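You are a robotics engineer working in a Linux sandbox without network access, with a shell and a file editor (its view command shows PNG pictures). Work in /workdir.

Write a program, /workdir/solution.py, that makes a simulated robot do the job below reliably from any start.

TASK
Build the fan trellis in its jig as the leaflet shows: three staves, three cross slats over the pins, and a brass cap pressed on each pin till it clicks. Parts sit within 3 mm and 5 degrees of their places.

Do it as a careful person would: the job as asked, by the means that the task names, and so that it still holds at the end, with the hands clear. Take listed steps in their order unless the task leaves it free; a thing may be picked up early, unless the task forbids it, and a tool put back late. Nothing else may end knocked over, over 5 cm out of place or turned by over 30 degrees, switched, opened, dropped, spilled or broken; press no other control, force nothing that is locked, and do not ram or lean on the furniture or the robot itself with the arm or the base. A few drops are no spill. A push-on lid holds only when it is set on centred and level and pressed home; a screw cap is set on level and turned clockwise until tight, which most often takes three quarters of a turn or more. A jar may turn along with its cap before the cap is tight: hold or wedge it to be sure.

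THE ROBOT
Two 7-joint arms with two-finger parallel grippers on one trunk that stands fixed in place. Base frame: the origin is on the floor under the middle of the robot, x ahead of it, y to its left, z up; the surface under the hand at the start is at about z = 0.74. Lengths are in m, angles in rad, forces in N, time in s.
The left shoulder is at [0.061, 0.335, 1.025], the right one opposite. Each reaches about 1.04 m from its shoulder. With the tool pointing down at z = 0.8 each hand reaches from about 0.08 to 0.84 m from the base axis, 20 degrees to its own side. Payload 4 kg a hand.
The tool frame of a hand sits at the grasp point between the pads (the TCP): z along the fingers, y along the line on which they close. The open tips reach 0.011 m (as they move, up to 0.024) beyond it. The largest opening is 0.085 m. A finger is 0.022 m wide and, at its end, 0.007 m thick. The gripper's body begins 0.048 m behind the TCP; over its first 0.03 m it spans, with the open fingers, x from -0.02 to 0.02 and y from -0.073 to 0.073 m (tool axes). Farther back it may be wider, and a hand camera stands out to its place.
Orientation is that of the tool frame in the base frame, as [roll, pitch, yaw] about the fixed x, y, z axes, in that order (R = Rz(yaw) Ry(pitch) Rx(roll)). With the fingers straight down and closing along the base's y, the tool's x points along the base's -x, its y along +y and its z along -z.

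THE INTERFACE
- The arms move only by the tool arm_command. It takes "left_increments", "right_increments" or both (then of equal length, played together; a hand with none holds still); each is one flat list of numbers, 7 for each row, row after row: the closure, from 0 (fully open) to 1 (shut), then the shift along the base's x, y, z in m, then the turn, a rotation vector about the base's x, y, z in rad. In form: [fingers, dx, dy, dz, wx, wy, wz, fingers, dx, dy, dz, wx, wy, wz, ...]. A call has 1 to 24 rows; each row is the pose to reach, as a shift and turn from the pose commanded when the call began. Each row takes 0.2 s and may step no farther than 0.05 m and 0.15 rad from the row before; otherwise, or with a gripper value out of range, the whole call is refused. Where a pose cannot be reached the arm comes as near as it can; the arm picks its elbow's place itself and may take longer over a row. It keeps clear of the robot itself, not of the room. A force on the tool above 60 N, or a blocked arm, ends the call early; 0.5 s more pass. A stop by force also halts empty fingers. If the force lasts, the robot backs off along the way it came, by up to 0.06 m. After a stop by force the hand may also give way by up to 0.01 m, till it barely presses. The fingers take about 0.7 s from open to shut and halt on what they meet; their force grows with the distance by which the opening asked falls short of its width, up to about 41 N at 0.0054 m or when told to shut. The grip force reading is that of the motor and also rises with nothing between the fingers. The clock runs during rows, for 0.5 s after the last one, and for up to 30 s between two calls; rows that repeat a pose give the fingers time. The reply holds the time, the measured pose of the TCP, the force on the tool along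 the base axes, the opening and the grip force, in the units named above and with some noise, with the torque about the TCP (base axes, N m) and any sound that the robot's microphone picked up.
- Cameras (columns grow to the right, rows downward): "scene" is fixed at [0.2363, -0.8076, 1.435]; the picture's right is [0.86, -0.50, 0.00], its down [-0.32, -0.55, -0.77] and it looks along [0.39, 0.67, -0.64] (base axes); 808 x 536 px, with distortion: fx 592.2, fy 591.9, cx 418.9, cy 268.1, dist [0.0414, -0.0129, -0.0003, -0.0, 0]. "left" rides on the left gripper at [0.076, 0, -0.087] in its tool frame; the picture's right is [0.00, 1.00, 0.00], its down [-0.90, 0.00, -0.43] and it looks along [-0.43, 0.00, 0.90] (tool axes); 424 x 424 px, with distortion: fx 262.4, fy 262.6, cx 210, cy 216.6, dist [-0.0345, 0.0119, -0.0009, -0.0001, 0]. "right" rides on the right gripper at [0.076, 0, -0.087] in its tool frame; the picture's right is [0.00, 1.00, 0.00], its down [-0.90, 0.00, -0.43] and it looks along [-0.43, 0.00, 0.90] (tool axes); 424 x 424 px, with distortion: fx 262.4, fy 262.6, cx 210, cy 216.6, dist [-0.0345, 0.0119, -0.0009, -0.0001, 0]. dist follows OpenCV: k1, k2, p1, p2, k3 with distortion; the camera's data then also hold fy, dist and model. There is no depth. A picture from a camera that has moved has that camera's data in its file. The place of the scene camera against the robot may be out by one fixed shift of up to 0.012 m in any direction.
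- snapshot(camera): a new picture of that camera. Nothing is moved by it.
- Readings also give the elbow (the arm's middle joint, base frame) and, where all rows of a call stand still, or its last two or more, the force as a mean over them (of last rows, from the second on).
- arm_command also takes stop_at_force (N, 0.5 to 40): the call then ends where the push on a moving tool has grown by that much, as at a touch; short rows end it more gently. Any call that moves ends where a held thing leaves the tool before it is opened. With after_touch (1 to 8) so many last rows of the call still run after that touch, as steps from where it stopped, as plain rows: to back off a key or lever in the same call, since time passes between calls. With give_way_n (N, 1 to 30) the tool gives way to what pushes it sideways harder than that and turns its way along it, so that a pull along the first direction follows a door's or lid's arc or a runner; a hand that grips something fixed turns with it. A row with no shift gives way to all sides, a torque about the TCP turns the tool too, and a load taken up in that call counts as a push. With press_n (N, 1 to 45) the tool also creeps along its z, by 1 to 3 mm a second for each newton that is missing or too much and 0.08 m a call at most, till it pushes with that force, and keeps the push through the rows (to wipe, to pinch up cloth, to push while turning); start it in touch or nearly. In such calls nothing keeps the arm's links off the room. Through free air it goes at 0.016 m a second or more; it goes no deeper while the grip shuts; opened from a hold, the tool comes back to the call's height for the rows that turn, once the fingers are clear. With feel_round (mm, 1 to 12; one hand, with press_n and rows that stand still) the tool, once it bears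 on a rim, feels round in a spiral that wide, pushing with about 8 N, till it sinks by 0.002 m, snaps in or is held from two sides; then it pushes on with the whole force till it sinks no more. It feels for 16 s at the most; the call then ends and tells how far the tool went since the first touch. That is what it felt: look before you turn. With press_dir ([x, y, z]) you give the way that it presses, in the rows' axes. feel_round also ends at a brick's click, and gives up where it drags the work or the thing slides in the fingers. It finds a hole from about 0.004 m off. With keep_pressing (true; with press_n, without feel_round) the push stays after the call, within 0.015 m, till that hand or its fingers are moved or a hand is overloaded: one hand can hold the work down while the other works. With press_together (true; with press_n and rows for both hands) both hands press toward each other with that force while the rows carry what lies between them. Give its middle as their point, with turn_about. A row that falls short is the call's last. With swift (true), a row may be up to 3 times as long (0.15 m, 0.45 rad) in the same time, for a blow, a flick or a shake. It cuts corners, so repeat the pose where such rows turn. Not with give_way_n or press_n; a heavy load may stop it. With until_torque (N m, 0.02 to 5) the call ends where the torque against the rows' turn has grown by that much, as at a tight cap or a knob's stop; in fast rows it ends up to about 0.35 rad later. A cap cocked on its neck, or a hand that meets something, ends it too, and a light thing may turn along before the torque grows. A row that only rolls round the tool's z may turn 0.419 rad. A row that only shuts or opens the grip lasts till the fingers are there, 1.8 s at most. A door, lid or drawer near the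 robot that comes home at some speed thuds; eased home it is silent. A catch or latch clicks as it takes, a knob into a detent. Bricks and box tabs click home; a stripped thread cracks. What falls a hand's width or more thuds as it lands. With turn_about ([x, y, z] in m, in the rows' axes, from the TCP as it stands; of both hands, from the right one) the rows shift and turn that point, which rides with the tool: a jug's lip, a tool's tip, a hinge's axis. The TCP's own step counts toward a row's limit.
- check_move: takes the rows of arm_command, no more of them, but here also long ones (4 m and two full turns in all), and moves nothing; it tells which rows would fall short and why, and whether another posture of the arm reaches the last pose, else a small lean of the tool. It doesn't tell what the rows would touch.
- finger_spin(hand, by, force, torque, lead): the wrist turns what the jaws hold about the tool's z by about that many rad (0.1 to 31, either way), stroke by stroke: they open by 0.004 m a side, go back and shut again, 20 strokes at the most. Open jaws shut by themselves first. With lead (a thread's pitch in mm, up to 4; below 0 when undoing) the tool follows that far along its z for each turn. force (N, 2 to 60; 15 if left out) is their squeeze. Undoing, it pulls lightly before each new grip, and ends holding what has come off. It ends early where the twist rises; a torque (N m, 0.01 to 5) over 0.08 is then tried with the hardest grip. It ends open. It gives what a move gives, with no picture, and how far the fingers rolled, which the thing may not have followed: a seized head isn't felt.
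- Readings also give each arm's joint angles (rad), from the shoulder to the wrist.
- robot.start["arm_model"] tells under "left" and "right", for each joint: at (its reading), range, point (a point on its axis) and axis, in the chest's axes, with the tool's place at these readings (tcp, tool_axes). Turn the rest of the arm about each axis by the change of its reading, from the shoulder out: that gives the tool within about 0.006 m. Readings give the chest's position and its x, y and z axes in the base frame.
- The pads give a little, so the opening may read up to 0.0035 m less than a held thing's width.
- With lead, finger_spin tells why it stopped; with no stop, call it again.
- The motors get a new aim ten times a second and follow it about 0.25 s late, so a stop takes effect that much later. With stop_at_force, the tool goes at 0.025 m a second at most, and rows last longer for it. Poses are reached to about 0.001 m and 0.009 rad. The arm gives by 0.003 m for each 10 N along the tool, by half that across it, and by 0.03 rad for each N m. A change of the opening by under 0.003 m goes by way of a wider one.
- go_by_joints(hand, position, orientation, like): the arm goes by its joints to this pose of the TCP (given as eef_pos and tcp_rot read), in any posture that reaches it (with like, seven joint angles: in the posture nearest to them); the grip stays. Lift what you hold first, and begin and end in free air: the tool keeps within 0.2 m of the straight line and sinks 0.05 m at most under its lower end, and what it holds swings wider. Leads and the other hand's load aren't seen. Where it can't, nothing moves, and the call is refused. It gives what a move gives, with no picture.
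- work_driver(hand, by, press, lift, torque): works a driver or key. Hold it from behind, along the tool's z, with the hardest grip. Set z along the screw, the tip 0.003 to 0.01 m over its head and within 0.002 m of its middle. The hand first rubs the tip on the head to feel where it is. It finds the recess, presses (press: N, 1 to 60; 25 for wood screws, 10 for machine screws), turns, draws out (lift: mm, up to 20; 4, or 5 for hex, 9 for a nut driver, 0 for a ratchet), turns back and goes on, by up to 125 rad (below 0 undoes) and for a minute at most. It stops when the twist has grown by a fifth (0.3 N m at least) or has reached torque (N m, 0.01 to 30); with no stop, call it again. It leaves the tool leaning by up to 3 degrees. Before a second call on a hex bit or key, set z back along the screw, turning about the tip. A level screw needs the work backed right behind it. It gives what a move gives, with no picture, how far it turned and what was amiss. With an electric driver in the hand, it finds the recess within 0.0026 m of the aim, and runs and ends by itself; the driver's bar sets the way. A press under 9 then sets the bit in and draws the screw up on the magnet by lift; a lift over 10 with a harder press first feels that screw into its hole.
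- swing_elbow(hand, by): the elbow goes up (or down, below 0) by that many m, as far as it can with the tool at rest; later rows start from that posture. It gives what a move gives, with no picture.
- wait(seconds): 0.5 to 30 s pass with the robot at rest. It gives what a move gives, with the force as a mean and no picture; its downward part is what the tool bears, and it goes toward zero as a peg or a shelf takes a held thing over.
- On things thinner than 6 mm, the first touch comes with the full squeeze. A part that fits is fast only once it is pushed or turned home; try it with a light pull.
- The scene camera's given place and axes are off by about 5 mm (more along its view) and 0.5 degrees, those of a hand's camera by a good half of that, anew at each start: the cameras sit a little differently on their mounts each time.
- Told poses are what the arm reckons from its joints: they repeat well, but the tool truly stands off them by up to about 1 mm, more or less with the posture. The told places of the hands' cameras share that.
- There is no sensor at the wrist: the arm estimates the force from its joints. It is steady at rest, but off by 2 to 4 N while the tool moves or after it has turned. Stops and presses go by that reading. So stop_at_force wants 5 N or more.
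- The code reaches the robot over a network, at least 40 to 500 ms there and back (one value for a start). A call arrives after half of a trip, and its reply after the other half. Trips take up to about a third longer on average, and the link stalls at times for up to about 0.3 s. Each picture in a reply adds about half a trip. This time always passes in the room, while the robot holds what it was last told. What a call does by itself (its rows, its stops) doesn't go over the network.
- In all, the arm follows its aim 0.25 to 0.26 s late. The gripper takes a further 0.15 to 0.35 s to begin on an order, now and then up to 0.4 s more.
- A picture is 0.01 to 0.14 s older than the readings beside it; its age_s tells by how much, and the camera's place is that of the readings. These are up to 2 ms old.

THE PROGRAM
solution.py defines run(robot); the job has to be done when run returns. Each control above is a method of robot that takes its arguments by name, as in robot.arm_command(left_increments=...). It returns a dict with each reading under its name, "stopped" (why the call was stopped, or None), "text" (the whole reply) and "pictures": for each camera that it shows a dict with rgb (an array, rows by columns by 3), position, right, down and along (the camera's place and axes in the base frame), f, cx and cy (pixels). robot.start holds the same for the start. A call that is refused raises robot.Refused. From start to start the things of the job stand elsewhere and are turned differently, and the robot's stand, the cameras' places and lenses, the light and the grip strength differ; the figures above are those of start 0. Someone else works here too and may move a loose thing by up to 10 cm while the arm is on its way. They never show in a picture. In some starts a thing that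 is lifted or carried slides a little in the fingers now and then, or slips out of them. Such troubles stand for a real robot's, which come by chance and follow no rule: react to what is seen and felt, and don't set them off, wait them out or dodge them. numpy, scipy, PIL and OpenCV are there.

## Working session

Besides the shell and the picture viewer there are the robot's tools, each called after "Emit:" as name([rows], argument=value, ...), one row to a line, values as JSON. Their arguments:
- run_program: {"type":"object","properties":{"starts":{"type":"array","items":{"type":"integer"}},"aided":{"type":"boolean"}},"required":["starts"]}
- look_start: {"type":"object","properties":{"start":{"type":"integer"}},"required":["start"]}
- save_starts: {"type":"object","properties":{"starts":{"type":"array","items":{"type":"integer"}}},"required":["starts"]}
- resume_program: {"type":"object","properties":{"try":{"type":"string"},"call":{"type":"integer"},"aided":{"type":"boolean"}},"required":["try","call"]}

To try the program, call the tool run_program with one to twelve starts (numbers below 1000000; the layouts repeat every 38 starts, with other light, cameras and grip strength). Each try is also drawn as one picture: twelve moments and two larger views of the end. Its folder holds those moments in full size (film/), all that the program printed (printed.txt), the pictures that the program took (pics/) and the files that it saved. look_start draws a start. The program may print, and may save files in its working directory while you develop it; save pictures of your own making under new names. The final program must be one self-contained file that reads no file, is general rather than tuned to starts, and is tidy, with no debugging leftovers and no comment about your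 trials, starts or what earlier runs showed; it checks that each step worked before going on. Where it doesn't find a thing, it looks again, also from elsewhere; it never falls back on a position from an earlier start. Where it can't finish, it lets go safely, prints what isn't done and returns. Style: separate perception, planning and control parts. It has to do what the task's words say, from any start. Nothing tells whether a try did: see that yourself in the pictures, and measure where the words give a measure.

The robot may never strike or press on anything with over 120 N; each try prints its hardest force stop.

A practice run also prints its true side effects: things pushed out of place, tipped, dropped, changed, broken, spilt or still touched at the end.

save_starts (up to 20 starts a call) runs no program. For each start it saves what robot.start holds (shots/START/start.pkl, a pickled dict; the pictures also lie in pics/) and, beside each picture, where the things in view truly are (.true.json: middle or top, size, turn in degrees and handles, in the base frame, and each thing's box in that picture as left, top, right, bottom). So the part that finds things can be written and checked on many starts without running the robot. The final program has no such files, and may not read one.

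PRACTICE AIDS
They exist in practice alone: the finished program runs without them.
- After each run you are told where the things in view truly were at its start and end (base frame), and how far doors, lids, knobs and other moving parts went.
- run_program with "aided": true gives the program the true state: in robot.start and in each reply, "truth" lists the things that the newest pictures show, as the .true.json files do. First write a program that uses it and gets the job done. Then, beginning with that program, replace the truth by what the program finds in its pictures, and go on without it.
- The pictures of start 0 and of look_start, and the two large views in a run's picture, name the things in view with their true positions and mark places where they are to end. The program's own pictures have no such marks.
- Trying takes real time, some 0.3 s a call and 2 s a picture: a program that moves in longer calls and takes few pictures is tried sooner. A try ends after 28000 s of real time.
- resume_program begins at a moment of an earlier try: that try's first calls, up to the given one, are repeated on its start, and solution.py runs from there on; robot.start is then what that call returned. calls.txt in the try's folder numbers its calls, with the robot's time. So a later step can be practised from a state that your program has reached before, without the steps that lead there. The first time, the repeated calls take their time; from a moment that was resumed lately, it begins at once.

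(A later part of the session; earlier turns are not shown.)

Emit:
run_program(starts=[78,58,59,60,61,62,67,69,70,71,73,75], aided=true)

```text
start 78: the program ran to its end; ended at 5449 s after 2212 calls; force stops 0; side effects: none; picture: runs/014_start78/film.png
truly, at the start (base frame, m): white trellis jig middle [0.579, 0.111, 0.759], turned 6.0 degrees; pinned stave middle [0.66, 0.265, 0.764], turned 0.0 degrees; pinned stave middle [0.615, 0.469, 0.763], turned -43.0 degrees; notched stave middle [0.66, 0.325, 0.757], turned 0.0 degrees; short cross slat middle [0.703, -0.19, 0.761], turned -90.0 degrees; medium cross slat middle [0.703, -0.245, 0.761], turned -90.0 degrees; long cross slat middle [0.703, -0.3, 0.761], turned -90.0 degrees; brass dome cap middle [0.424, -0.188, 0.747], turned 167.0 degrees; brass dome cap middle [0.522, -0.292, 0.756], turned 180.0 degrees; brass dome cap middle [0.809, -0.391, 0.747], turned -41.0 degrees; brass dome cap middle [0.417, -0.268, 0.747], turned 143.0 degrees; brass dome cap middle [0.555, -0.205, 0.756], turned -100.0 degrees; brass dome cap middle [0.445, -0.136, 0.747], turned -151.0 degrees; trellis kit board middle [0.66, 0.04, 0.748], turned -90.0 degrees
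truly, at the end (base frame, m): white trellis jig middle [0.579, 0.111, 0.759], turned 6.0 degrees; pinned stave middle [0.572, 0.167, 0.776], turned 20.0 degrees; pinned stave middle [0.583, 0.055, 0.776], turned -8.0 degrees; notched stave middle [0.582, 0.111, 0.769], turned 5.0 degrees; short cross slat middle [0.539, 0.108, 0.777], turned 6.0 degrees; medium cross slat middle [0.616, 0.115, 0.777], turned -174.0 degrees; long cross slat middle [0.693, 0.123, 0.777], turned 6.0 degrees; brass dome cap middle [0.685, 0.208, 0.789], turned -91.0 degrees; brass dome cap middle [0.622, 0.049, 0.789], turned 130.0 degrees; brass dome cap middle [0.824, -0.386, 0.747], turned -26.0 degrees; brass dome cap middle [0.543, 0.061, 0.789], turned 158.0 degrees; brass dome cap middle [0.609, 0.181, 0.789], turned 176.0 degrees; brass dome cap middle [0.534, 0.153, 0.789], turned -134.0 degrees; silver flecked pothos middle [0.947, -0.484, 0.838], turned 90.0 degrees; rust glazed pot middle [0.945, -0.49, 0.78], turned 90.0 degrees; trellis leaflet middle [0.942, -0.153, 0.873], turned -91.0 degrees
[75] left pinned stave: the left arm was stopped: INJECTED DROP
[139] right pinned stave: the left arm was stopped: stopped in row 14 (left hand): the held thing left the tool; the commanded pose is now the measured one
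[177] right pinned stave: the left arm was stopped: INJECTED DROP
[247] right pinned stave: the right arm was stopped: stopped in row 8 (right hand): the held thing left the tool; the commanded pose is now the measured one
[286] right pinned stave: the right arm was stopped: INJECTED DROP
[336] right pinned stave: the left arm was stopped: INJECTED DROP
[374] right pinned stave: the left arm was stopped: INJECTED DROP
[573] left cap of the medium slat: the left arm was stopped: stopped in row 17 (left hand): the held thing left the tool; the commanded pose is now the measured one
[682] right cap of the short slat: the left arm was stopped: stopped in row 22 (left hand): the held thing left the tool; the commanded pose is now the measured one
[800] right cap of the short slat: the part does not come to sit right
[905] right cap of the long slat: the right arm was stopped: stopped in row 1 (right hand): the held thing left the tool; the commanded pose is now the measured one
[973] left cap of the long slat: the left arm was stopped: stopped in row 4 (left hand): the held thing left the tool; the commanded pose is now the measured one
[1099] left cap of the long slat: the part does not come to sit right
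[1140] right cap of the long slat: the fingers did not close on the cap
[1257] left cap of the long slat: the left arm was stopped: stopped in row 9 (left hand): the held thing left the tool; the commanded pose is now the measured one
[1387] right cap of the long slat: the fingers did not close on the cap
[1430] right cap of the long slat: the fingers did not close on the cap
[1571] right cap of the long slat: the part does not come to sit right
[1712] right cap of the long slat: the part does not come to sit right
[1855] right cap of the long slat: the part does not come to sit right
[1995] right cap of the long slat: the part does not come to sit right
[2130] right cap of the long slat: the part does not come to sit right
[2206] right cap of the long slat: the fingers came down on something
[2207] Not done: right cap of the long slat

start 58: the program ran to its end; ended at 958 s after 492 calls; force stops 0; side effects: none; picture: runs/014_start58/film.png
truly, at the start (base frame, m): white trellis jig middle [0.657, 0.009, 0.759], turned 89.0 degrees; pinned stave middle [0.575, 0.243, 0.764], turned -5.0 degrees; pinned stave middle [0.601, 0.444, 0.764], turned 145.0 degrees; notched stave middle [0.66, 0.325, 0.757], turned 0.0 degrees; short cross slat middle [0.703, -0.19, 0.761], turned -90.0 degrees; medium cross slat middle [0.703, -0.245, 0.761], turned -90.0 degrees; long cross slat middle [0.703, -0.3, 0.761], turned -90.0 degrees; brass dome cap middle [0.486, -0.056, 0.747], turned -53.0 degrees; brass dome cap middle [0.472, -0.361, 0.747], turned 14.0 degrees; brass dome cap middle [0.659, -0.344, 0.756], turned 115.0 degrees; brass dome cap middle [0.448, -0.085, 0.747], turned -165.0 degrees; brass dome cap middle [0.736, -0.353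, 0.756], turned -44.0 degrees; brass dome cap middle [0.438, -0.256, 0.747], turned -154.0 degrees; trellis kit board middle [0.66, 0.04, 0.748], turned -90.0 degrees
truly, at the end (base frame, m): white trellis jig middle [0.657, 0.009, 0.759], turned 89.0 degrees; pinned stave middle [0.601, 0.009, 0.776], turned 103.0 degrees; pinned stave middle [0.713, 0.007, 0.776], turned 75.0 degrees; notched stave middle [0.657, 0.011, 0.769], turned 89.0 degrees; short cross slat middle [0.656, -0.031, 0.777], turned -91.0 degrees; medium cross slat middle [0.657, 0.046, 0.777], turned 89.0 degrees; long cross slat middle [0.659, 0.124, 0.777], turned -91.0 degrees; brass dome cap middle [0.61, -0.03, 0.789], turned -21.0 degrees; brass dome cap middle [0.744, 0.122, 0.789], turned -122.0 degrees; brass dome cap middle [0.703, -0.032, 0.789], turned 51.0 degrees; brass dome cap middle [0.592, 0.047, 0.789], turned 169.0 degrees; brass dome cap middle [0.724, 0.045, 0.789], turned -2.0 degrees; brass dome cap middle [0.573, 0.125, 0.789], turned -121.0 degrees; trellis kit board middle [0.66, 0.04, 0.748], turned -90.0 degrees; trellis leaflet middle [0.946, -0.107, 0.873], turned -89.0 degrees
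[243] left cap of the medium slat: the cap has been moved
[422] right cap of the long slat: the right arm was stopped: INJECTED DROP
[491] The trellis is built.

start 59: the program ran to its end; ended at 1408 s after 783 calls; force stops 0; side effects: none; picture: runs/014_start59/film.png
truly, at the start (base frame, m): white trellis jig middle [0.603, 0.002, 0.759], turned 145.0 degrees; pinned stave middle [0.71, 0.215, 0.764], turned 0.0 degrees; pinned stave middle [0.729, 0.432, 0.762], turned -26.0 degrees; notched stave middle [0.71, 0.275, 0.757], turned 0.0 degrees; short cross slat middle [0.753, -0.24, 0.761], turned -90.0 degrees; medium cross slat middle [0.753, -0.295, 0.761], turned -90.0 degrees; long cross slat middle [0.753, -0.35, 0.761], turned -90.0 degrees; brass dome cap middle [0.759, -0.386, 0.756], turned -129.0 degrees; brass dome cap middle [0.845, -0.178, 0.756], turned -150.0 degrees; brass dome cap middle [0.796, -0.458, 0.747], turned -14.0 degrees; brass dome cap middle [0.571, -0.248, 0.756], turned -27.0 degrees; brass dome cap middle [0.626, -0.372, 0.756], turned 11.0 degrees; brass dome cap middle [0.469, -0.352, 0.747], turned 85.0 degrees; trellis kit board middle [0.71, -0.01, 0.748], turned -90.0 degrees
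truly, at the end (base frame, m): white trellis jig middle [0.604, 0.003, 0.759], turned 145.0 degrees; pinned stave middle [0.637, 0.047, 0.776], turned 131.0 degrees; pinned stave middle [0.573, -0.045, 0.776], turned 159.0 degrees; notched stave middle [0.602, 0.004, 0.769], turned 145.0 degrees; short cross slat middle [0.637, -0.021, 0.777], turned -35.0 degrees; medium cross slat middle [0.573, 0.024, 0.777], turned -35.0 degrees; long cross slat middle [0.51, 0.069, 0.777], turned -35.0 degrees; brass dome cap middle [0.611, 0.078, 0.789], turned -177.0 degrees; brass dome cap middle [0.461, -0.001, 0.789], turned -135.0 degrees; brass dome cap middle [0.559, 0.138, 0.789], turned -85.0 degrees; brass dome cap middle [0.61, -0.059, 0.789], turned -15.0 degrees; brass dome cap middle [0.664, 0.017, 0.789], turned 61.0 degrees; brass dome cap middle [0.536, -0.03, 0.789], turned 94.0 degrees; trellis kit board middle [0.71, -0.01, 0.748], turned -90.0 degrees
[51] notched stave: the left arm was stopped: INJECTED DROP
[310] right cap of the short slat: the right arm was stopped: INJECTED DROP
[366] right cap of the short slat: the right arm was stopped: INJECTED DROP
[407] left cap of the long slat: the right arm was stopped: stopped in row 8 (right hand): the held thing left the tool; the commanded pose is now the measured one
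[537] right cap of the medium slat: the right arm was stopped: INJECTED DROP
[610] right cap of the medium slat: the right arm was stopped: INJECTED DROP
[778] The trellis is built.

start 60: the program ran to its end; ended at 1799 s after 943 calls; force stops 0; side effects: none; picture: runs/014_start60/film.png
truly, at the start (base frame, m): white trellis jig middle [0.495, -0.071, 0.758], turned 8.0 degrees; pinned stave middle [0.609, 0.188, 0.764], turned -160.0 degrees; pinned stave middle [0.66, 0.285, 0.764], turned 0.0 degrees; notched stave middle [0.677, 0.327, 0.757], turned -5.0 degrees; short cross slat middle [0.703, -0.29, 0.761], turned -90.0 degrees; medium cross slat middle [0.703, -0.345, 0.761], turned -90.0 degrees; long cross slat middle [0.703, -0.4, 0.761], turned -90.0 degrees; brass dome cap middle [0.448, -0.442, 0.747], turned 162.0 degrees; brass dome cap middle [0.793, -0.213, 0.756], turned -111.0 degrees; brass dome cap middle [0.603, -0.275, 0.756], turned -41.0 degrees; brass dome cap middle [0.389, -0.243, 0.747], turned 107.0 degrees; brass dome cap middle [0.399, -0.286, 0.747], turned 48.0 degrees; brass dome cap middle [0.473, -0.363, 0.747], turned 175.0 degrees; trellis kit board middle [0.66, -0.06, 0.748], turned -90.0 degrees
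truly, at the end (base frame, m): white trellis jig middle [0.493, -0.071, 0.758], turned 8.0 degrees; pinned stave middle [0.482, -0.015, 0.775], turned 22.0 degrees; pinned stave middle [0.497, -0.126, 0.776], turned -6.0 degrees; notched stave middle [0.494, -0.07, 0.769], turned 8.0 degrees; short cross slat middle [0.451, -0.076, 0.775], turned 8.0 degrees; medium cross slat middle [0.527, -0.065, 0.778], turned 8.0 degrees; long cross slat middle [0.604, -0.055, 0.782], turned 8.0 degrees; brass dome cap middle [0.537, -0.13, 0.79], turned -149.0 degrees; brass dome cap middle [0.592, 0.03, 0.793], turned -102.0 degrees; brass dome cap middle [0.518, 0.0, 0.79], turned 0.0 degrees; brass dome cap middle [0.444, -0.03, 0.786], turned 111.0 degrees; brass dome cap middle [0.616, -0.139, 0.794], turned -101.0 degrees; brass dome cap middle [0.457, -0.122, 0.787], turned -153.0 degrees; trellis kit board middle [0.66, -0.06, 0.748], turned -90.0 degrees
[52] notched stave: the left arm was stopped: INJECTED DROP
[126] left pinned stave: the left arm was stopped: stopped in row 8 (left hand): the held thing left the tool; the commanded pose is now the measured one
[164] left pinned stave: the left arm was stopped: INJECTED DROP
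[402] right cap of the short slat: the right arm was stopped: INJECTED DROP
[460] right cap of the short slat: the fingers did not close on the cap
[594] right cap of the long slat: the fingers did not close on the cap
[654] right cap of the long slat: the fingers did not close on the cap
[694] right cap of the long slat: the fingers did not close on the cap
[737] right cap of the long slat: the fingers did not close on the cap
[795] right cap of the long slat: the right arm was stopped: INJECTED DROP
[852] right cap of the long slat: the right arm was stopped: INJECTED DROP
[938] The trellis is built.

start 61: the program ran to its end; ended at 1493 s after 786 calls; force stops 0; side effects: none; picture: runs/014_start61/film.png
truly, at the start (base frame, m): white trellis jig middle [0.643, -0.076, 0.759], turned 2.0 degrees; pinned stave middle [0.66, 0.165, 0.764], turned 0.0 degrees; pinned stave middle [0.587, 0.35, 0.764], turned -10.0 degrees; notched stave middle [0.66, 0.225, 0.757], turned 0.0 degrees; short cross slat middle [0.703, -0.29, 0.761], turned -90.0 degrees; medium cross slat middle [0.703, -0.345, 0.761], turned -90.0 degrees; long cross slat middle [0.703, -0.4, 0.761], turned -90.0 degrees; brass dome cap middle [0.751, -0.434, 0.756], turned -51.0 degrees; brass dome cap middle [0.74, -0.489, 0.747], turned 0.0 degrees; brass dome cap middle [0.421, -0.258, 0.747], turned -150.0 degrees; brass dome cap middle [0.424, -0.332, 0.747], turned 180.0 degrees; brass dome cap middle [0.563, -0.223, 0.756], turned 85.0 degrees; brass dome cap middle [0.565, -0.446, 0.756], turned 36.0 degrees; trellis kit board middle [0.66, -0.06, 0.748], turned -90.0 degrees
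truly, at the end (base frame, m): white trellis jig middle [0.644, -0.075, 0.759], turned 2.0 degrees; pinned stave middle [0.64, -0.019, 0.776], turned 16.0 degrees; pinned stave middle [0.643, -0.132, 0.776], turned -12.0 degrees; notched stave middle [0.646, -0.075, 0.769], turned 2.0 degrees; short cross slat middle [0.602, -0.076, 0.777], turned -178.0 degrees; medium cross slat middle [0.68, -0.073, 0.777], turned 2.0 degrees; long cross slat middle [0.758, -0.071, 0.777], turned 2.0 degrees; brass dome cap middle [0.682, -0.14, 0.789], turned 35.0 degrees; brass dome cap middle [0.761, -0.157, 0.789], turned -74.0 degrees; brass dome cap middle [0.679, -0.008, 0.789], turned -133.0 degrees; brass dome cap middle [0.604, -0.123, 0.789], turned -150.0 degrees; brass dome cap middle [0.602, -0.03, 0.789], turned 77.0 degrees; brass dome cap middle [0.755, 0.015, 0.789], turned 124.0 degrees; trellis kit board middle [0.66, -0.06, 0.748], turned -90.0 degrees; trellis leaflet middle [0.943, -0.15, 0.873], turned -91.0 degrees
[101] right pinned stave: the left arm was stopped: INJECTED DROP
[140] right pinned stave: the left arm was stopped: INJECTED DROP
[177] right pinned stave: the right arm was stopped: INJECTED DROP
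[217] right pinned stave: the pinned stave is not where it was
[261] right pinned stave: the pinned stave is not where it was
[288] right pinned stave: no such part is to be seen
[316] right pinned stave: no such part is to be seen
[365] right pinned stave: the left arm was stopped: INJECTED DROP
[468] short slat: the right arm was stopped: INJECTED DROP
[781] The trellis is built.

start 62: the program ran to its end; ended at 1399 s after 653 calls; force stops 0; side effects: none; picture: runs/014_start62/film.png
truly, at the start (base frame, m): white trellis jig middle [0.602, 0.055, 0.759], turned 165.0 degrees; pinned stave middle [0.765, 0.268, 0.764], turned -8.0 degrees; pinned stave middle [0.622, 0.439, 0.764], turned -5.0 degrees; notched stave middle [0.66, 0.325, 0.757], turned 0.0 degrees; short cross slat middle [0.703, -0.19, 0.761], turned -90.0 degrees; medium cross slat middle [0.703, -0.245, 0.761], turned -90.0 degrees; long cross slat middle [0.703, -0.3, 0.761], turned -90.0 degrees; brass dome cap middle [0.539, -0.36, 0.756], turned 126.0 degrees; brass dome cap middle [0.425, -0.15, 0.747], turned 16.0 degrees; brass dome cap middle [0.427, -0.345, 0.747], turned 36.0 degrees; brass dome cap middle [0.481, -0.273, 0.747], turned -125.0 degrees; brass dome cap middle [0.622, -0.356, 0.756], turned -113.0 degrees; brass dome cap middle [0.582, -0.16, 0.756], turned 59.0 degrees; trellis kit board middle [0.66, 0.04, 0.748], turned -90.0 degrees
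truly, at the end (base frame, m): white trellis jig middle [0.603, 0.055, 0.759], turned 165.0 degrees; pinned stave middle [0.619, 0.109, 0.776], turned 151.0 degrees; pinned stave middle [0.59, 0.001, 0.776], turned 179.0 degrees; notched stave middle [0.601, 0.055, 0.769], turned 165.0 degrees; short cross slat middle [0.642, 0.044, 0.777], turned -16.0 degrees; medium cross slat middle [0.567, 0.065, 0.777], turned -15.0 degrees; long cross slat middle [0.492, 0.085, 0.777], turned -15.0 degrees; brass dome cap middle [0.584, 0.129, 0.789], turned 101.0 degrees; brass dome cap middle [0.55, 0.002, 0.789], turned 26.0 degrees; brass dome cap middle [0.514, 0.168, 0.789], turned -156.0 degrees; brass dome cap middle [0.47, 0.004, 0.789], turned -80.0 degrees; brass dome cap middle [0.654, 0.09, 0.789], turned -134.0 degrees; brass dome cap middle [0.629, 0.0, 0.789], turned 80.0 degrees; trellis kit board middle [0.66, 0.04, 0.748], turned -90.0 degrees
[78] right pinned stave: the left arm was stopped: INJECTED DROP
[116] right pinned stave: the left arm was stopped: INJECTED DROP
[154] right pinned stave: the left arm was stopped: INJECTED DROP
[264] short slat: the right arm was stopped: INJECTED DROP
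[381] left cap of the short slat: the right arm was stopped: INJECTED DROP
[515] right cap of the short slat: the cap has been moved
[648] The trellis is built.

start 67: the program ran to its end; ended at 1218 s after 631 calls; force stops 0; side effects: none; picture: runs/014_start67/film.png
truly, at the start (base frame, m): white trellis jig middle [0.575, 0.033, 0.759], turned 180.0 degrees; pinned stave middle [0.626, 0.528, 0.761], turned 14.0 degrees; pinned stave middle [0.66, 0.435, 0.764], turned 0.0 degrees; notched stave middle [0.66, 0.375, 0.757], turned 0.0 degrees; short cross slat middle [0.703, -0.14, 0.761], turned -90.0 degrees; medium cross slat middle [0.703, -0.195, 0.761], turned -90.0 degrees; long cross slat middle [0.703, -0.25, 0.761], turned -90.0 degrees; brass dome cap middle [0.413, -0.216, 0.747], turned -67.0 degrees; brass dome cap middle [0.532, 0.195, 0.756], turned -7.0 degrees; brass dome cap middle [0.799, -0.04, 0.756], turned 119.0 degrees; brass dome cap middle [0.711, -0.105, 0.756], turned -13.0 degrees; brass dome cap middle [0.642, -0.323, 0.756], turned 76.0 degrees; brass dome cap middle [0.501, -0.261, 0.756], turned -25.0 degrees; trellis kit board middle [0.66, 0.09, 0.748], turned -90.0 degrees
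truly, at the end (base frame, m): white trellis jig middle [0.575, 0.033, 0.759], turned 180.0 degrees; pinned stave middle [0.577, -0.023, 0.776], turned -167.0 degrees; pinned stave middle [0.578, 0.089, 0.776], turned 166.0 degrees; notched stave middle [0.573, 0.033, 0.769], turned 180.0 degrees; short cross slat middle [0.616, 0.033, 0.777], turned 179.0 degrees; medium cross slat middle [0.539, 0.033, 0.777], turned -1.0 degrees; long cross slat middle [0.461, 0.034, 0.777], turned -1.0 degrees; brass dome cap middle [0.538, -0.032, 0.789], turned -51.0 degrees; brass dome cap middle [0.616, 0.079, 0.789], turned -10.0 degrees; brass dome cap middle [0.539, 0.099, 0.789], turned 155.0 degrees; brass dome cap middle [0.616, -0.013, 0.789], turned -39.0 degrees; brass dome cap middle [0.461, 0.119, 0.789], turned 129.0 degrees; brass dome cap middle [0.46, -0.051, 0.789], turned 7.0 degrees; trellis kit board middle [0.66, 0.09, 0.748], turned -90.0 degrees
[105] left pinned stave: the left arm was stopped: INJECTED DROP
[143] left pinned stave: the left arm was stopped: INJECTED DROP
[190] left pinned stave: the left arm was stopped: INJECTED DROP
[264] short slat: the right arm was stopped: INJECTED DROP
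[315] short slat: the right arm was stopped: INJECTED DROP
[626] The trellis is built.

start 69: the program ran to its end; ended at 1332 s after 733 calls; force stops 0; side effects: none; picture: runs/014_start69/film.png
truly, at the start (base frame, m): white trellis jig middle [0.675, 0.09, 0.759], turned -90.0 degrees; pinned stave middle [0.71, 0.315, 0.764], turned 0.0 degrees; pinned stave middle [0.778, 0.425, 0.764], turned -3.0 degrees; notched stave middle [0.71, 0.375, 0.757], turned 0.0 degrees; short cross slat middle [0.753, -0.14, 0.761], turned -90.0 degrees; medium cross slat middle [0.753, -0.195, 0.761], turned -90.0 degrees; long cross slat middle [0.753, -0.25, 0.761], turned -90.0 degrees; brass dome cap middle [0.817, -0.013, 0.756], turned 23.0 degrees; brass dome cap middle [0.529, -0.13, 0.747], turned 44.0 degrees; brass dome cap middle [0.452, -0.046, 0.747], turned 132.0 degrees; brass dome cap middle [0.519, -0.242, 0.747], turned -40.0 degrees; brass dome cap middle [0.585, -0.25, 0.756], turned -120.0 degrees; brass dome cap middle [0.763, -0.314, 0.756], turned 37.0 degrees; trellis kit board middle [0.71, 0.09, 0.748], turned -90.0 degrees
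truly, at the end (base frame, m): white trellis jig middle [0.675, 0.09, 0.759], turned -90.0 degrees; pinned stave middle [0.731, 0.093, 0.776], turned -76.0 degrees; pinned stave middle [0.619, 0.092, 0.776], turned -104.0 degrees; notched stave middle [0.675, 0.088, 0.769], turned -90.0 degrees; short cross slat middle [0.675, 0.132, 0.777], turned -90.0 degrees; medium cross slat middle [0.675, 0.054, 0.777], turned -90.0 degrees; long cross slat middle [0.674, -0.024, 0.777], turned -89.0 degrees; brass dome cap middle [0.721, 0.132, 0.789], turned -126.0 degrees; brass dome cap middle [0.741, 0.054, 0.789], turned -175.0 degrees; brass dome cap middle [0.629, 0.131, 0.789], turned 135.0 degrees; brass dome cap middle [0.609, 0.054, 0.789], turned -66.0 degrees; brass dome cap middle [0.76, -0.023, 0.789], turned -54.0 degrees; brass dome cap middle [0.589, -0.024, 0.789], turned 68.0 degrees; trellis kit board middle [0.71, 0.09, 0.748], turned -90.0 degrees
[127] long slat: the right arm was stopped: INJECTED DROP
[246] left cap of the short slat: the left arm was stopped: INJECTED DROP
[379] left cap of the medium slat: the right arm was stopped: INJECTED DROP
[438] left cap of the medium slat: the left arm was stopped: INJECTED DROP
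[514] left cap of the medium slat: the left arm was stopped: INJECTED DROP
[728] The trellis is built.

start 70: the program ran to its end; ended at 1331 s after 728 calls; force stops 0; side effects: none; picture: runs/014_start70/film.png
truly, at the start (base frame, m): white trellis jig middle [0.622, -0.031, 0.759], turned -173.0 degrees; pinned stave middle [0.66, 0.165, 0.764], turned 0.0 degrees; pinned stave middle [0.729, 0.259, 0.764], turned 1.0 degrees; notched stave middle [0.648, 0.337, 0.757], turned 9.0 degrees; short cross slat middle [0.703, -0.29, 0.761], turned -90.0 degrees; medium cross slat middle [0.703, -0.345, 0.761], turned -90.0 degrees; long cross slat middle [0.703, -0.4, 0.761], turned -90.0 degrees; brass dome cap middle [0.645, -0.435, 0.756], turned 107.0 degrees; brass dome cap middle [0.509, -0.332, 0.756], turned -160.0 degrees; brass dome cap middle [0.411, -0.358, 0.747], turned -123.0 degrees; brass dome cap middle [0.436, -0.209, 0.747], turned -114.0 degrees; brass dome cap middle [0.449, -0.398, 0.747], turned -138.0 degrees; brass dome cap middle [0.455, -0.312, 0.747], turned -157.0 degrees; trellis kit board middle [0.66, -0.06, 0.748], turned -90.0 degrees
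truly, at the end (base frame, m): white trellis jig middle [0.622, -0.03, 0.759], turned -173.0 degrees; pinned stave middle [0.617, 0.026, 0.776], turned 173.0 degrees; pinned stave middle [0.632, -0.086, 0.776], turned -159.0 degrees; notched stave middle [0.621, -0.03, 0.769], turned -173.0 degrees; short cross slat middle [0.664, -0.025, 0.777], turned 7.0 degrees; medium cross slat middle [0.587, -0.035, 0.777], turned -173.0 degrees; long cross slat middle [0.51, -0.045, 0.777], turned 7.0 degrees; brass dome cap middle [0.498, 0.04, 0.789], turned 103.0 degrees; brass dome cap middle [0.595, -0.1, 0.789], turned -132.0 degrees; brass dome cap middle [0.657, 0.021, 0.789], turned 151.0 degrees; brass dome cap middle [0.67, -0.071, 0.789], turned -90.0 degrees; brass dome cap middle [0.578, 0.031, 0.789], turned -89.0 degrees; brass dome cap middle [0.52, -0.129, 0.789], turned -136.0 degrees; trellis kit board middle [0.66, -0.06, 0.748], turned -90.0 degrees
[238] left cap of the medium slat: the right arm was stopped: INJECTED DROP
[316] left cap of the medium slat: the part does not go in
[417] left cap of the long slat: the right arm was stopped: INJECTED DROP
[477] left cap of the long slat: the right arm was stopped: INJECTED DROP
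[519] left cap of the long slat: the right arm was stopped: INJECTED DROP
[621] right cap of the medium slat: the right arm was stopped: INJECTED DROP
[723] The trellis is built.

start 71: the program ran to its end; ended at 1461 s after 711 calls; force stops 0; side effects: none; picture: runs/014_start71/film.png
truly, at the start (base frame, m): white trellis jig middle [0.625, 0.04, 0.759], turned -90.0 degrees; pinned stave middle [0.66, 0.265, 0.764], turned 0.0 degrees; pinned stave middle [0.713, 0.393, 0.764], turned -14.0 degrees; notched stave middle [0.66, 0.325, 0.757], turned 0.0 degrees; short cross slat middle [0.703, -0.19, 0.761], turned -90.0 degrees; medium cross slat middle [0.703, -0.245, 0.761], turned -90.0 degrees; long cross slat middle [0.703, -0.3, 0.761], turned -90.0 degrees; brass dome cap middle [0.535, -0.421, 0.747], turned 16.0 degrees; brass dome cap middle [0.482, 0.034, 0.747], turned 174.0 degrees; brass dome cap middle [0.576, -0.346, 0.756], turned 68.0 degrees; brass dome cap middle [0.406, -0.245, 0.747], turned -107.0 degrees; brass dome cap middle [0.549, -0.206, 0.756], turned 163.0 degrees; brass dome cap middle [0.656, -0.333, 0.756], turned 106.0 degrees; trellis kit board middle [0.66, 0.04, 0.748], turned -90.0 degrees
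truly, at the end (base frame, m): white trellis jig middle [0.625, 0.04, 0.759], turned -90.0 degrees; pinned stave middle [0.681, 0.043, 0.776], turned -76.0 degrees; pinned stave middle [0.569, 0.043, 0.776], turned -104.0 degrees; notched stave middle [0.625, 0.038, 0.769], turned -90.0 degrees; short cross slat middle [0.625, 0.082, 0.777], turned -90.0 degrees; medium cross slat middle [0.624, 0.005, 0.777], turned -90.0 degrees; long cross slat middle [0.625, -0.074, 0.777], turned -90.0 degrees; brass dome cap middle [0.54, -0.073, 0.789], turned -49.0 degrees; brass dome cap middle [0.672, 0.082, 0.789], turned 129.0 degrees; brass dome cap middle [0.559, 0.004, 0.789], turned 97.0 degrees; brass dome cap middle [0.578, 0.082, 0.789], turned -74.0 degrees; brass dome cap middle [0.691, 0.004, 0.789], turned 128.0 degrees; brass dome cap middle [0.71, -0.073, 0.789], turned -17.0 degrees; trellis kit board middle [0.66, 0.04, 0.748], turned -90.0 degrees
[99] right pinned stave: the left arm was stopped: INJECTED DROP
[187] medium slat: the right arm was stopped: INJECTED DROP
[275] left cap of the short slat: the left arm was stopped: INJECTED DROP
[384] left cap of the long slat: the right arm was stopped: INJECTED DROP
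[492] right cap of the short slat: the left arm was stopped: INJECTED DROP
[540] right cap of the short slat: the cap is not where it was
[706] The trellis is built.

start 73: the program ran to its end; ended at 1097 s after 606 calls; force stops 0; side effects: none; picture: runs/014_start73/film.png
truly, at the start (base frame, m): white trellis jig middle [0.56, 0.027, 0.759], turned 31.0 degrees; pinned stave middle [0.727, 0.4, 0.764], turned 4.0 degrees; pinned stave middle [0.66, 0.335, 0.764], turned 0.0 degrees; notched stave middle [0.66, 0.275, 0.757], turned 0.0 degrees; short cross slat middle [0.703, -0.24, 0.761], turned -90.0 degrees; medium cross slat middle [0.703, -0.295, 0.761], turned -90.0 degrees; long cross slat middle [0.703, -0.35, 0.761], turned -90.0 degrees; brass dome cap middle [0.449, -0.45, 0.747], turned 25.0 degrees; brass dome cap middle [0.528, -0.385, 0.756], turned 129.0 degrees; brass dome cap middle [0.491, -0.413, 0.747], turned -51.0 degrees; brass dome cap middle [0.652, -0.414, 0.756], turned 56.0 degrees; brass dome cap middle [0.396, -0.315, 0.747], turned 53.0 degrees; brass dome cap middle [0.565, -0.209, 0.756], turned 138.0 degrees; trellis kit board middle [0.66, -0.01, 0.748], turned -90.0 degrees
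truly, at the end (base frame, m): white trellis jig middle [0.56, 0.027, 0.759], turned 31.0 degrees; pinned stave middle [0.587, -0.022, 0.776], turned 17.0 degrees; pinned stave middle [0.528, 0.074, 0.776], turned 45.0 degrees; notched stave middle [0.562, 0.028, 0.769], turned 31.0 degrees; short cross slat middle [0.525, 0.006, 0.777], turned 32.0 degrees; medium cross slat middle [0.591, 0.046, 0.777], turned 32.0 degrees; long cross slat middle [0.657, 0.086, 0.777], turned -148.0 degrees; brass dome cap middle [0.613, 0.159, 0.789], turned -7.0 degrees; brass dome cap middle [0.549, -0.034, 0.789], turned 158.0 degrees; brass dome cap middle [0.702, 0.013, 0.789], turned -34.0 degrees; brass dome cap middle [0.626, -0.01, 0.789], turned 105.0 degrees; brass dome cap middle [0.556, 0.103, 0.789], turned -167.0 degrees; brass dome cap middle [0.5, 0.046, 0.789], turned 155.0 degrees; trellis kit board middle [0.66, -0.01, 0.748], turned -90.0 degrees
[99] right pinned stave: the left arm was stopped: INJECTED DROP
[137] right pinned stave: the left arm was stopped: INJECTED DROP
[253] long slat: the right arm was stopped: INJECTED DROP
[293] long slat: the left arm was stopped: INJECTED DROP
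[332] long slat: the left arm was stopped: INJECTED DROP
[601] The trellis is built.

start 75: the program ran to its end; ended at 1298 s after 707 calls; force stops 0; side effects: none; picture: runs/014_start75/film.png
truly, at the start (base frame, m): white trellis jig middle [0.698, 0.107, 0.759], turned -96.0 degrees; pinned stave middle [0.71, 0.315, 0.764], turned 0.0 degrees; pinned stave middle [0.692, 0.518, 0.763], turned -149.0 degrees; notched stave middle [0.71, 0.375, 0.757], turned 0.0 degrees; short cross slat middle [0.753, -0.14, 0.761], turned -90.0 degrees; medium cross slat middle [0.753, -0.195, 0.761], turned -90.0 degrees; long cross slat middle [0.753, -0.25, 0.761], turned -90.0 degrees; brass dome cap middle [0.506, -0.07, 0.747], turned -152.0 degrees; brass dome cap middle [0.487, -0.221, 0.747], turned 18.0 degrees; brass dome cap middle [0.711, -0.34, 0.747], turned 107.0 degrees; brass dome cap middle [0.654, -0.318, 0.756], turned 44.0 degrees; brass dome cap middle [0.65, -0.356, 0.747], turned -64.0 degrees; brass dome cap middle [0.655, -0.106, 0.756], turned -44.0 degrees; trellis kit board middle [0.71, 0.09, 0.748], turned -90.0 degrees
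truly, at the end (base frame, m): white trellis jig middle [0.698, 0.107, 0.759], turned -96.0 degrees; pinned stave middle [0.755, 0.104, 0.776], turned -82.0 degrees; pinned stave middle [0.642, 0.115, 0.776], turned -110.0 degrees; notched stave middle [0.699, 0.105, 0.769], turned -96.0 degrees; short cross slat middle [0.702, 0.149, 0.777], turned -96.0 degrees; medium cross slat middle [0.695, 0.071, 0.777], turned -96.0 degrees; long cross slat middle [0.686, -0.007, 0.777], turned -96.0 degrees; brass dome cap middle [0.76, 0.064, 0.789], turned -86.0 degrees; brass dome cap middle [0.656, 0.153, 0.789], turned 46.0 degrees; brass dome cap middle [0.628, 0.078, 0.789], turned 5.0 degrees; brass dome cap middle [0.77, -0.015, 0.789], turned 32.0 degrees; brass dome cap middle [0.601, 0.002, 0.789], turned -44.0 degrees; brass dome cap middle [0.749, 0.144, 0.789], turned -39.0 degrees; trellis kit board middle [0.71, 0.09, 0.748], turned -90.0 degrees
[101] right pinned stave: the left arm was stopped: INJECTED DROP
[165] long slat: the right arm was stopped: INJECTED DROP
[243] short slat: no such part is to be seen
[337] left cap of the medium slat: the cap has been moved
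[484] right cap of the medium slat: the right arm was stopped: INJECTED DROP
[525] right cap of the medium slat: the right arm was stopped: INJECTED DROP
[583] right cap of the medium slat: the right arm was stopped: INJECTED DROP
[702] The trellis is built.
```

```bash
cd /workdir; dev/lg 014_start78 640 1260 130| grep -v "slat?\|review\|in slot\|track\|survey\|pin \|entered\|sits\| down" | sed 's/accept cap//; s/ [0-9]*s\]/]/' | head -120
```

```text
[643]  0.87 0.89 80 <cap e[-0.2 -0.2 0.9] t2/0>
[643] plan 0.43 left 0 0 0.028 [0.0 0.0 19.1]
[647]  0.86 0.86 86.6 <cap e[-0.1 0.1 0.5] t2/0>
[650] grip 14.8 [0.0 0.3 -0.4]
[654] load 0.81 134 [-0.2 -0.1 -0.0 0.0 -0.0 0.0] <cap e[0.1 0.5 -0.7] t0/0>
[660] grip 14.8 [0.1 -0.7 0.2]
[664] press [0.9 0.0 -3.0] [2.3 -0.9 9.2] [-1.4 0.5 13.2] 1
[667] BUILT left cap of the medium slat
[675]  0.76 0.71 80.7 <cap e[0.6 -0.3 0.6] t2/0>
[675] plan 0.45 left 0 0 0.028 [0.0 0.0 19.1]
[678]  0.69 0.69 87.6 <cap e[0.2 -0.2 0.2] t2/0>
[681] grip 14.8 [-0.4 0.4 0.1]
[682] SAY right cap of the short slat: the left arm was stopped: stopped in row 22 (left hand): the held thing left the tool
[715]  0.84 0.76 102 <cap e[0.8 0.3 1.6] t176/180>
[715] plan inf None
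[715] plan inf None
[715] plan inf None
[723] DRAGGED [-7.4 -3.1 0.0] [0.1 0.7 1.5]
[730]  0.76 0.80 89.7 <cap e[0.7 -0.3 1.7] t177/180>
[730] plan inf None
[730] plan inf None
[730] plan inf None
[735] DRAGGED [-8.0 0.0 0.0] [0.7 0.6 1.6]
[742]  0.78 0.78 91.8 <cap e[0.7 0.1 1.4] t177/180>
[742] plan inf None
[742] plan inf None
[742] plan inf None
[748] DRAGGED [-8.0 0.0 0.0] [-0.7 0.2 1.6]
[755]  0.79 0.79 89.9 <cap e[0.9 -0.2 1.4] t178/180>
[755] plan inf None
[755] plan inf None
[755] plan inf None
[759] DRAGGED [-8.0 0.0 0.0] [0.1 0.4 2.4]
[766]  0.82 0.79 90.2 <cap e[0.8 -0.1 1.4] t178/180>
[766] plan inf None
[766] plan inf None
[766] plan inf None
[771] DRAGGED [-8.0 0.0 0.0] [0.9 0.3 1.4]
[778]  0.79 0.81 90.2 <cap e[0.2 -0.0 1.5] t177/180>
[778] plan inf None
[778] plan inf None
[778] plan inf None
[785] DRAGGED [-8.0 0.0 0.0] [-0.3 -0.2 1.6]
[792]  0.80 0.81 89.6 <cap e[1.0 -0.2 1.0] t178/180>
[792] plan inf None
[792] plan inf None
[792] plan inf None
[799] DRAGGED [-8.0 0.0 0.0] [0.4 0.2 1.1]
[800] SAY right cap of the short slat: the part does not come to sit right
[834]  0.78 0.78 79.5 <cap e[0.2 -0.0 0.8] t3/0>
[834] plan 0.65 right 0 0 0.028 [0.0 0.0 19.1]
[837]  0.78 0.74 84.2 <cap e[0.2 0.1 0.7] t3/0>
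[840] grip 14.8 [0.1 0.1 1.1]
[844] load 0.83 130 [0.6 -0.0 0.1 0.0 -0.0 -0.0] <cap e[0.8 -0.6 1.2] t0/0>
[853] grip 14.8 [-0.2 0.3 0.4]
[857] press [0.6 0.5 -3.4] [0.9 1.5 9.0] [0.5 -1.7 12.2] 1
[860] BUILT right cap of the short slat
[866]  0.88 0.89 80.6 <cap e[0.4 -0.3 0.8] t3/0>
[866] plan 0.79 right 0.20 9.00 0.028 [-3.1 0.0 19.6]
[869]  0.88 0.82 78.5 <cap e[0.4 -0.2 0.6] t3/0>
[872] grip 14.8 [0.2 -0.1 0.8]
[876] load 0.88 135 [-0.2 -0.0 0.0 -0.0 -0.0 -0.0] <cap e[-0.1 -0.5 0.3] t0/0>
[885] grip 14.3 [1.0 0.6 0.3]
[889] press [0.5 0.5 -1.8] [2.0 1.8 10.5] [-1.0 -0.7 11.5] 1
[892] BUILT right cap of the medium slat
[899]  0.65 0.71 60.9 <cap e[0.9 -1.3 -1.7] t4/0>
[899] plan 8.36 right 5.23 26 0.028 [-11.0 -0.0 22.6]
[902]  0.67 0.65 89.6 <cap e[0.1 -0.6 1.1] t4/0>
[905] SAY right cap of the long slat: the right arm was stopped: stopped in row 1 (right hand): the held thing left the tool
[940]  0.85 0.75 99.5 <cap e[1.2 0.1 1.9] t176/180>
[940] plan inf None
[940] plan inf None
[940] plan inf None
[946] DRAGGED [-8.0 0.0 0.0] [-0.1 -0.2 0.4]
[953]  0.77 0.71 96.3 <cap e[-0.4 -0.3 0.3] t157/154>
[953] plan inf None
[953] plan inf None
[953] plan inf None
[958] DRAGGED [-8.0 0.0 0.0] [1.1 -0.6 4.3]
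[966]  0.77 0.76 83.9 <cap e[-0.3 -0.0 1.2] t89/90>
[966] plan inf None
[966] plan inf None
[966] plan 23.5 left 16.6 26 0.018 [4.5 0.0 24.6]
[969]  0.78 0.70 63 <cap e[-0.5 -0.0 1.2] t89/90>
[972] grip 13.5 [0.7 -1.4 2.8]
[973] SAY left cap of the long slat: the left arm was stopped: stopped in row 4 (left hand): the held thing left the tool; t
[1005]  0.72 0.71 111 <cap e[1.7 2.3 1.5] t155/160>
[1005] plan inf None
[1005] plan inf None
[1005] plan inf None
[1010] DRAGGED [3.1 -7.4 0.0] [0.5 0.2 2.6]
[1017]  0.79 0.79 106 <cap e[-0.1 0.4 0.8] t176/180>
[1017] plan inf None
[1017] plan inf None
[1017] plan inf None
[1025] DRAGGED [5.7 -5.7 0.0] [-1.0 -0.4 2.9]
[1034]  0.72 0.68 105 <cap e[0.8 -0.6 0.1] t157/154>
[1034] plan inf None
[1034] plan inf None
[1034] plan inf None
[1039] DRAGGED [-7.4 -3.1 0.0] [0.6 -0.7 2.1]
[1047]  0.70 0.53 113 <cap e[0.7 -1.3 0.4] t157/154>
[1047] plan inf None
[1047] plan inf None
[1047] plan inf None
[1051] DRAGGED [8.0 0.0 0.0] [-2.0 0.2 3.4]
[1059]  0.66 0.64 111 <cap e[1.2 -0.5 0.3] t158/154>
[1059] plan inf None
[1059] plan inf None
[1059] plan inf None
[1066] DRAGGED [-8.0 0.0 0.0] [1.1 0.6 2.8]
[1075]  0.77 0.73 100 <cap e[0.0 0.1 0.8] t177/180>
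[1075] plan inf None
[1075] plan inf None
[1075] plan inf None
[1082] DRAGGED [7.4 -3.1 0.0] [-1.3 0.2 1.7]
[1091]  0.73 0.70 110 <cap e[0.2 -0.3 1.1] t180/180>
[1091] plan inf None
[1091] plan inf None
[1091] plan inf None
```

```bash
cd /workdir; ls; wc -l src/*.py; cat dev/mk.sh; ls runs | tail -30
```

```text
__pycache__
dev
pics
runs
shots
solution.py
src
start0
    20 src/10_head.py
   319 src/20_geometry.py
   277 src/30_fit.py
   585 src/40_detect.py
   495 src/50_plan.py
   149 src/60_arm.py
   436 src/70_job.py
  2281 total
#!/bin/bash
# mk.sh clean | dev [drop chance,most drops] [extra.py]
cd /workdir
if [ "$1" = clean ]; then cat src/*.py | grep -v '^ *trace(' > solution.py; else
cat src/*.py $3 > solution.py; echo "
import sys;sys.path.insert(0,'/workdir/dev');import wrap as _w;_w.DROPS[:]=${2:-0,0};run=_w.wrap(run,globals())" >> solution.py; fi
python -m py_compile solution.py
011_start8
011_start9
012_start101
012_start102
012_start103
012_start104
013_start39
013_start40
013_start44
013_start46
013_start47
013_start48
013_start49
013_start50
013_start52
013_start53
013_start54
013_start57
014_start58
014_start59
014_start60
014_start61
014_start62
014_start67
014_start69
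014_start70
014_start71
014_start73
014_start75
014_start78
```

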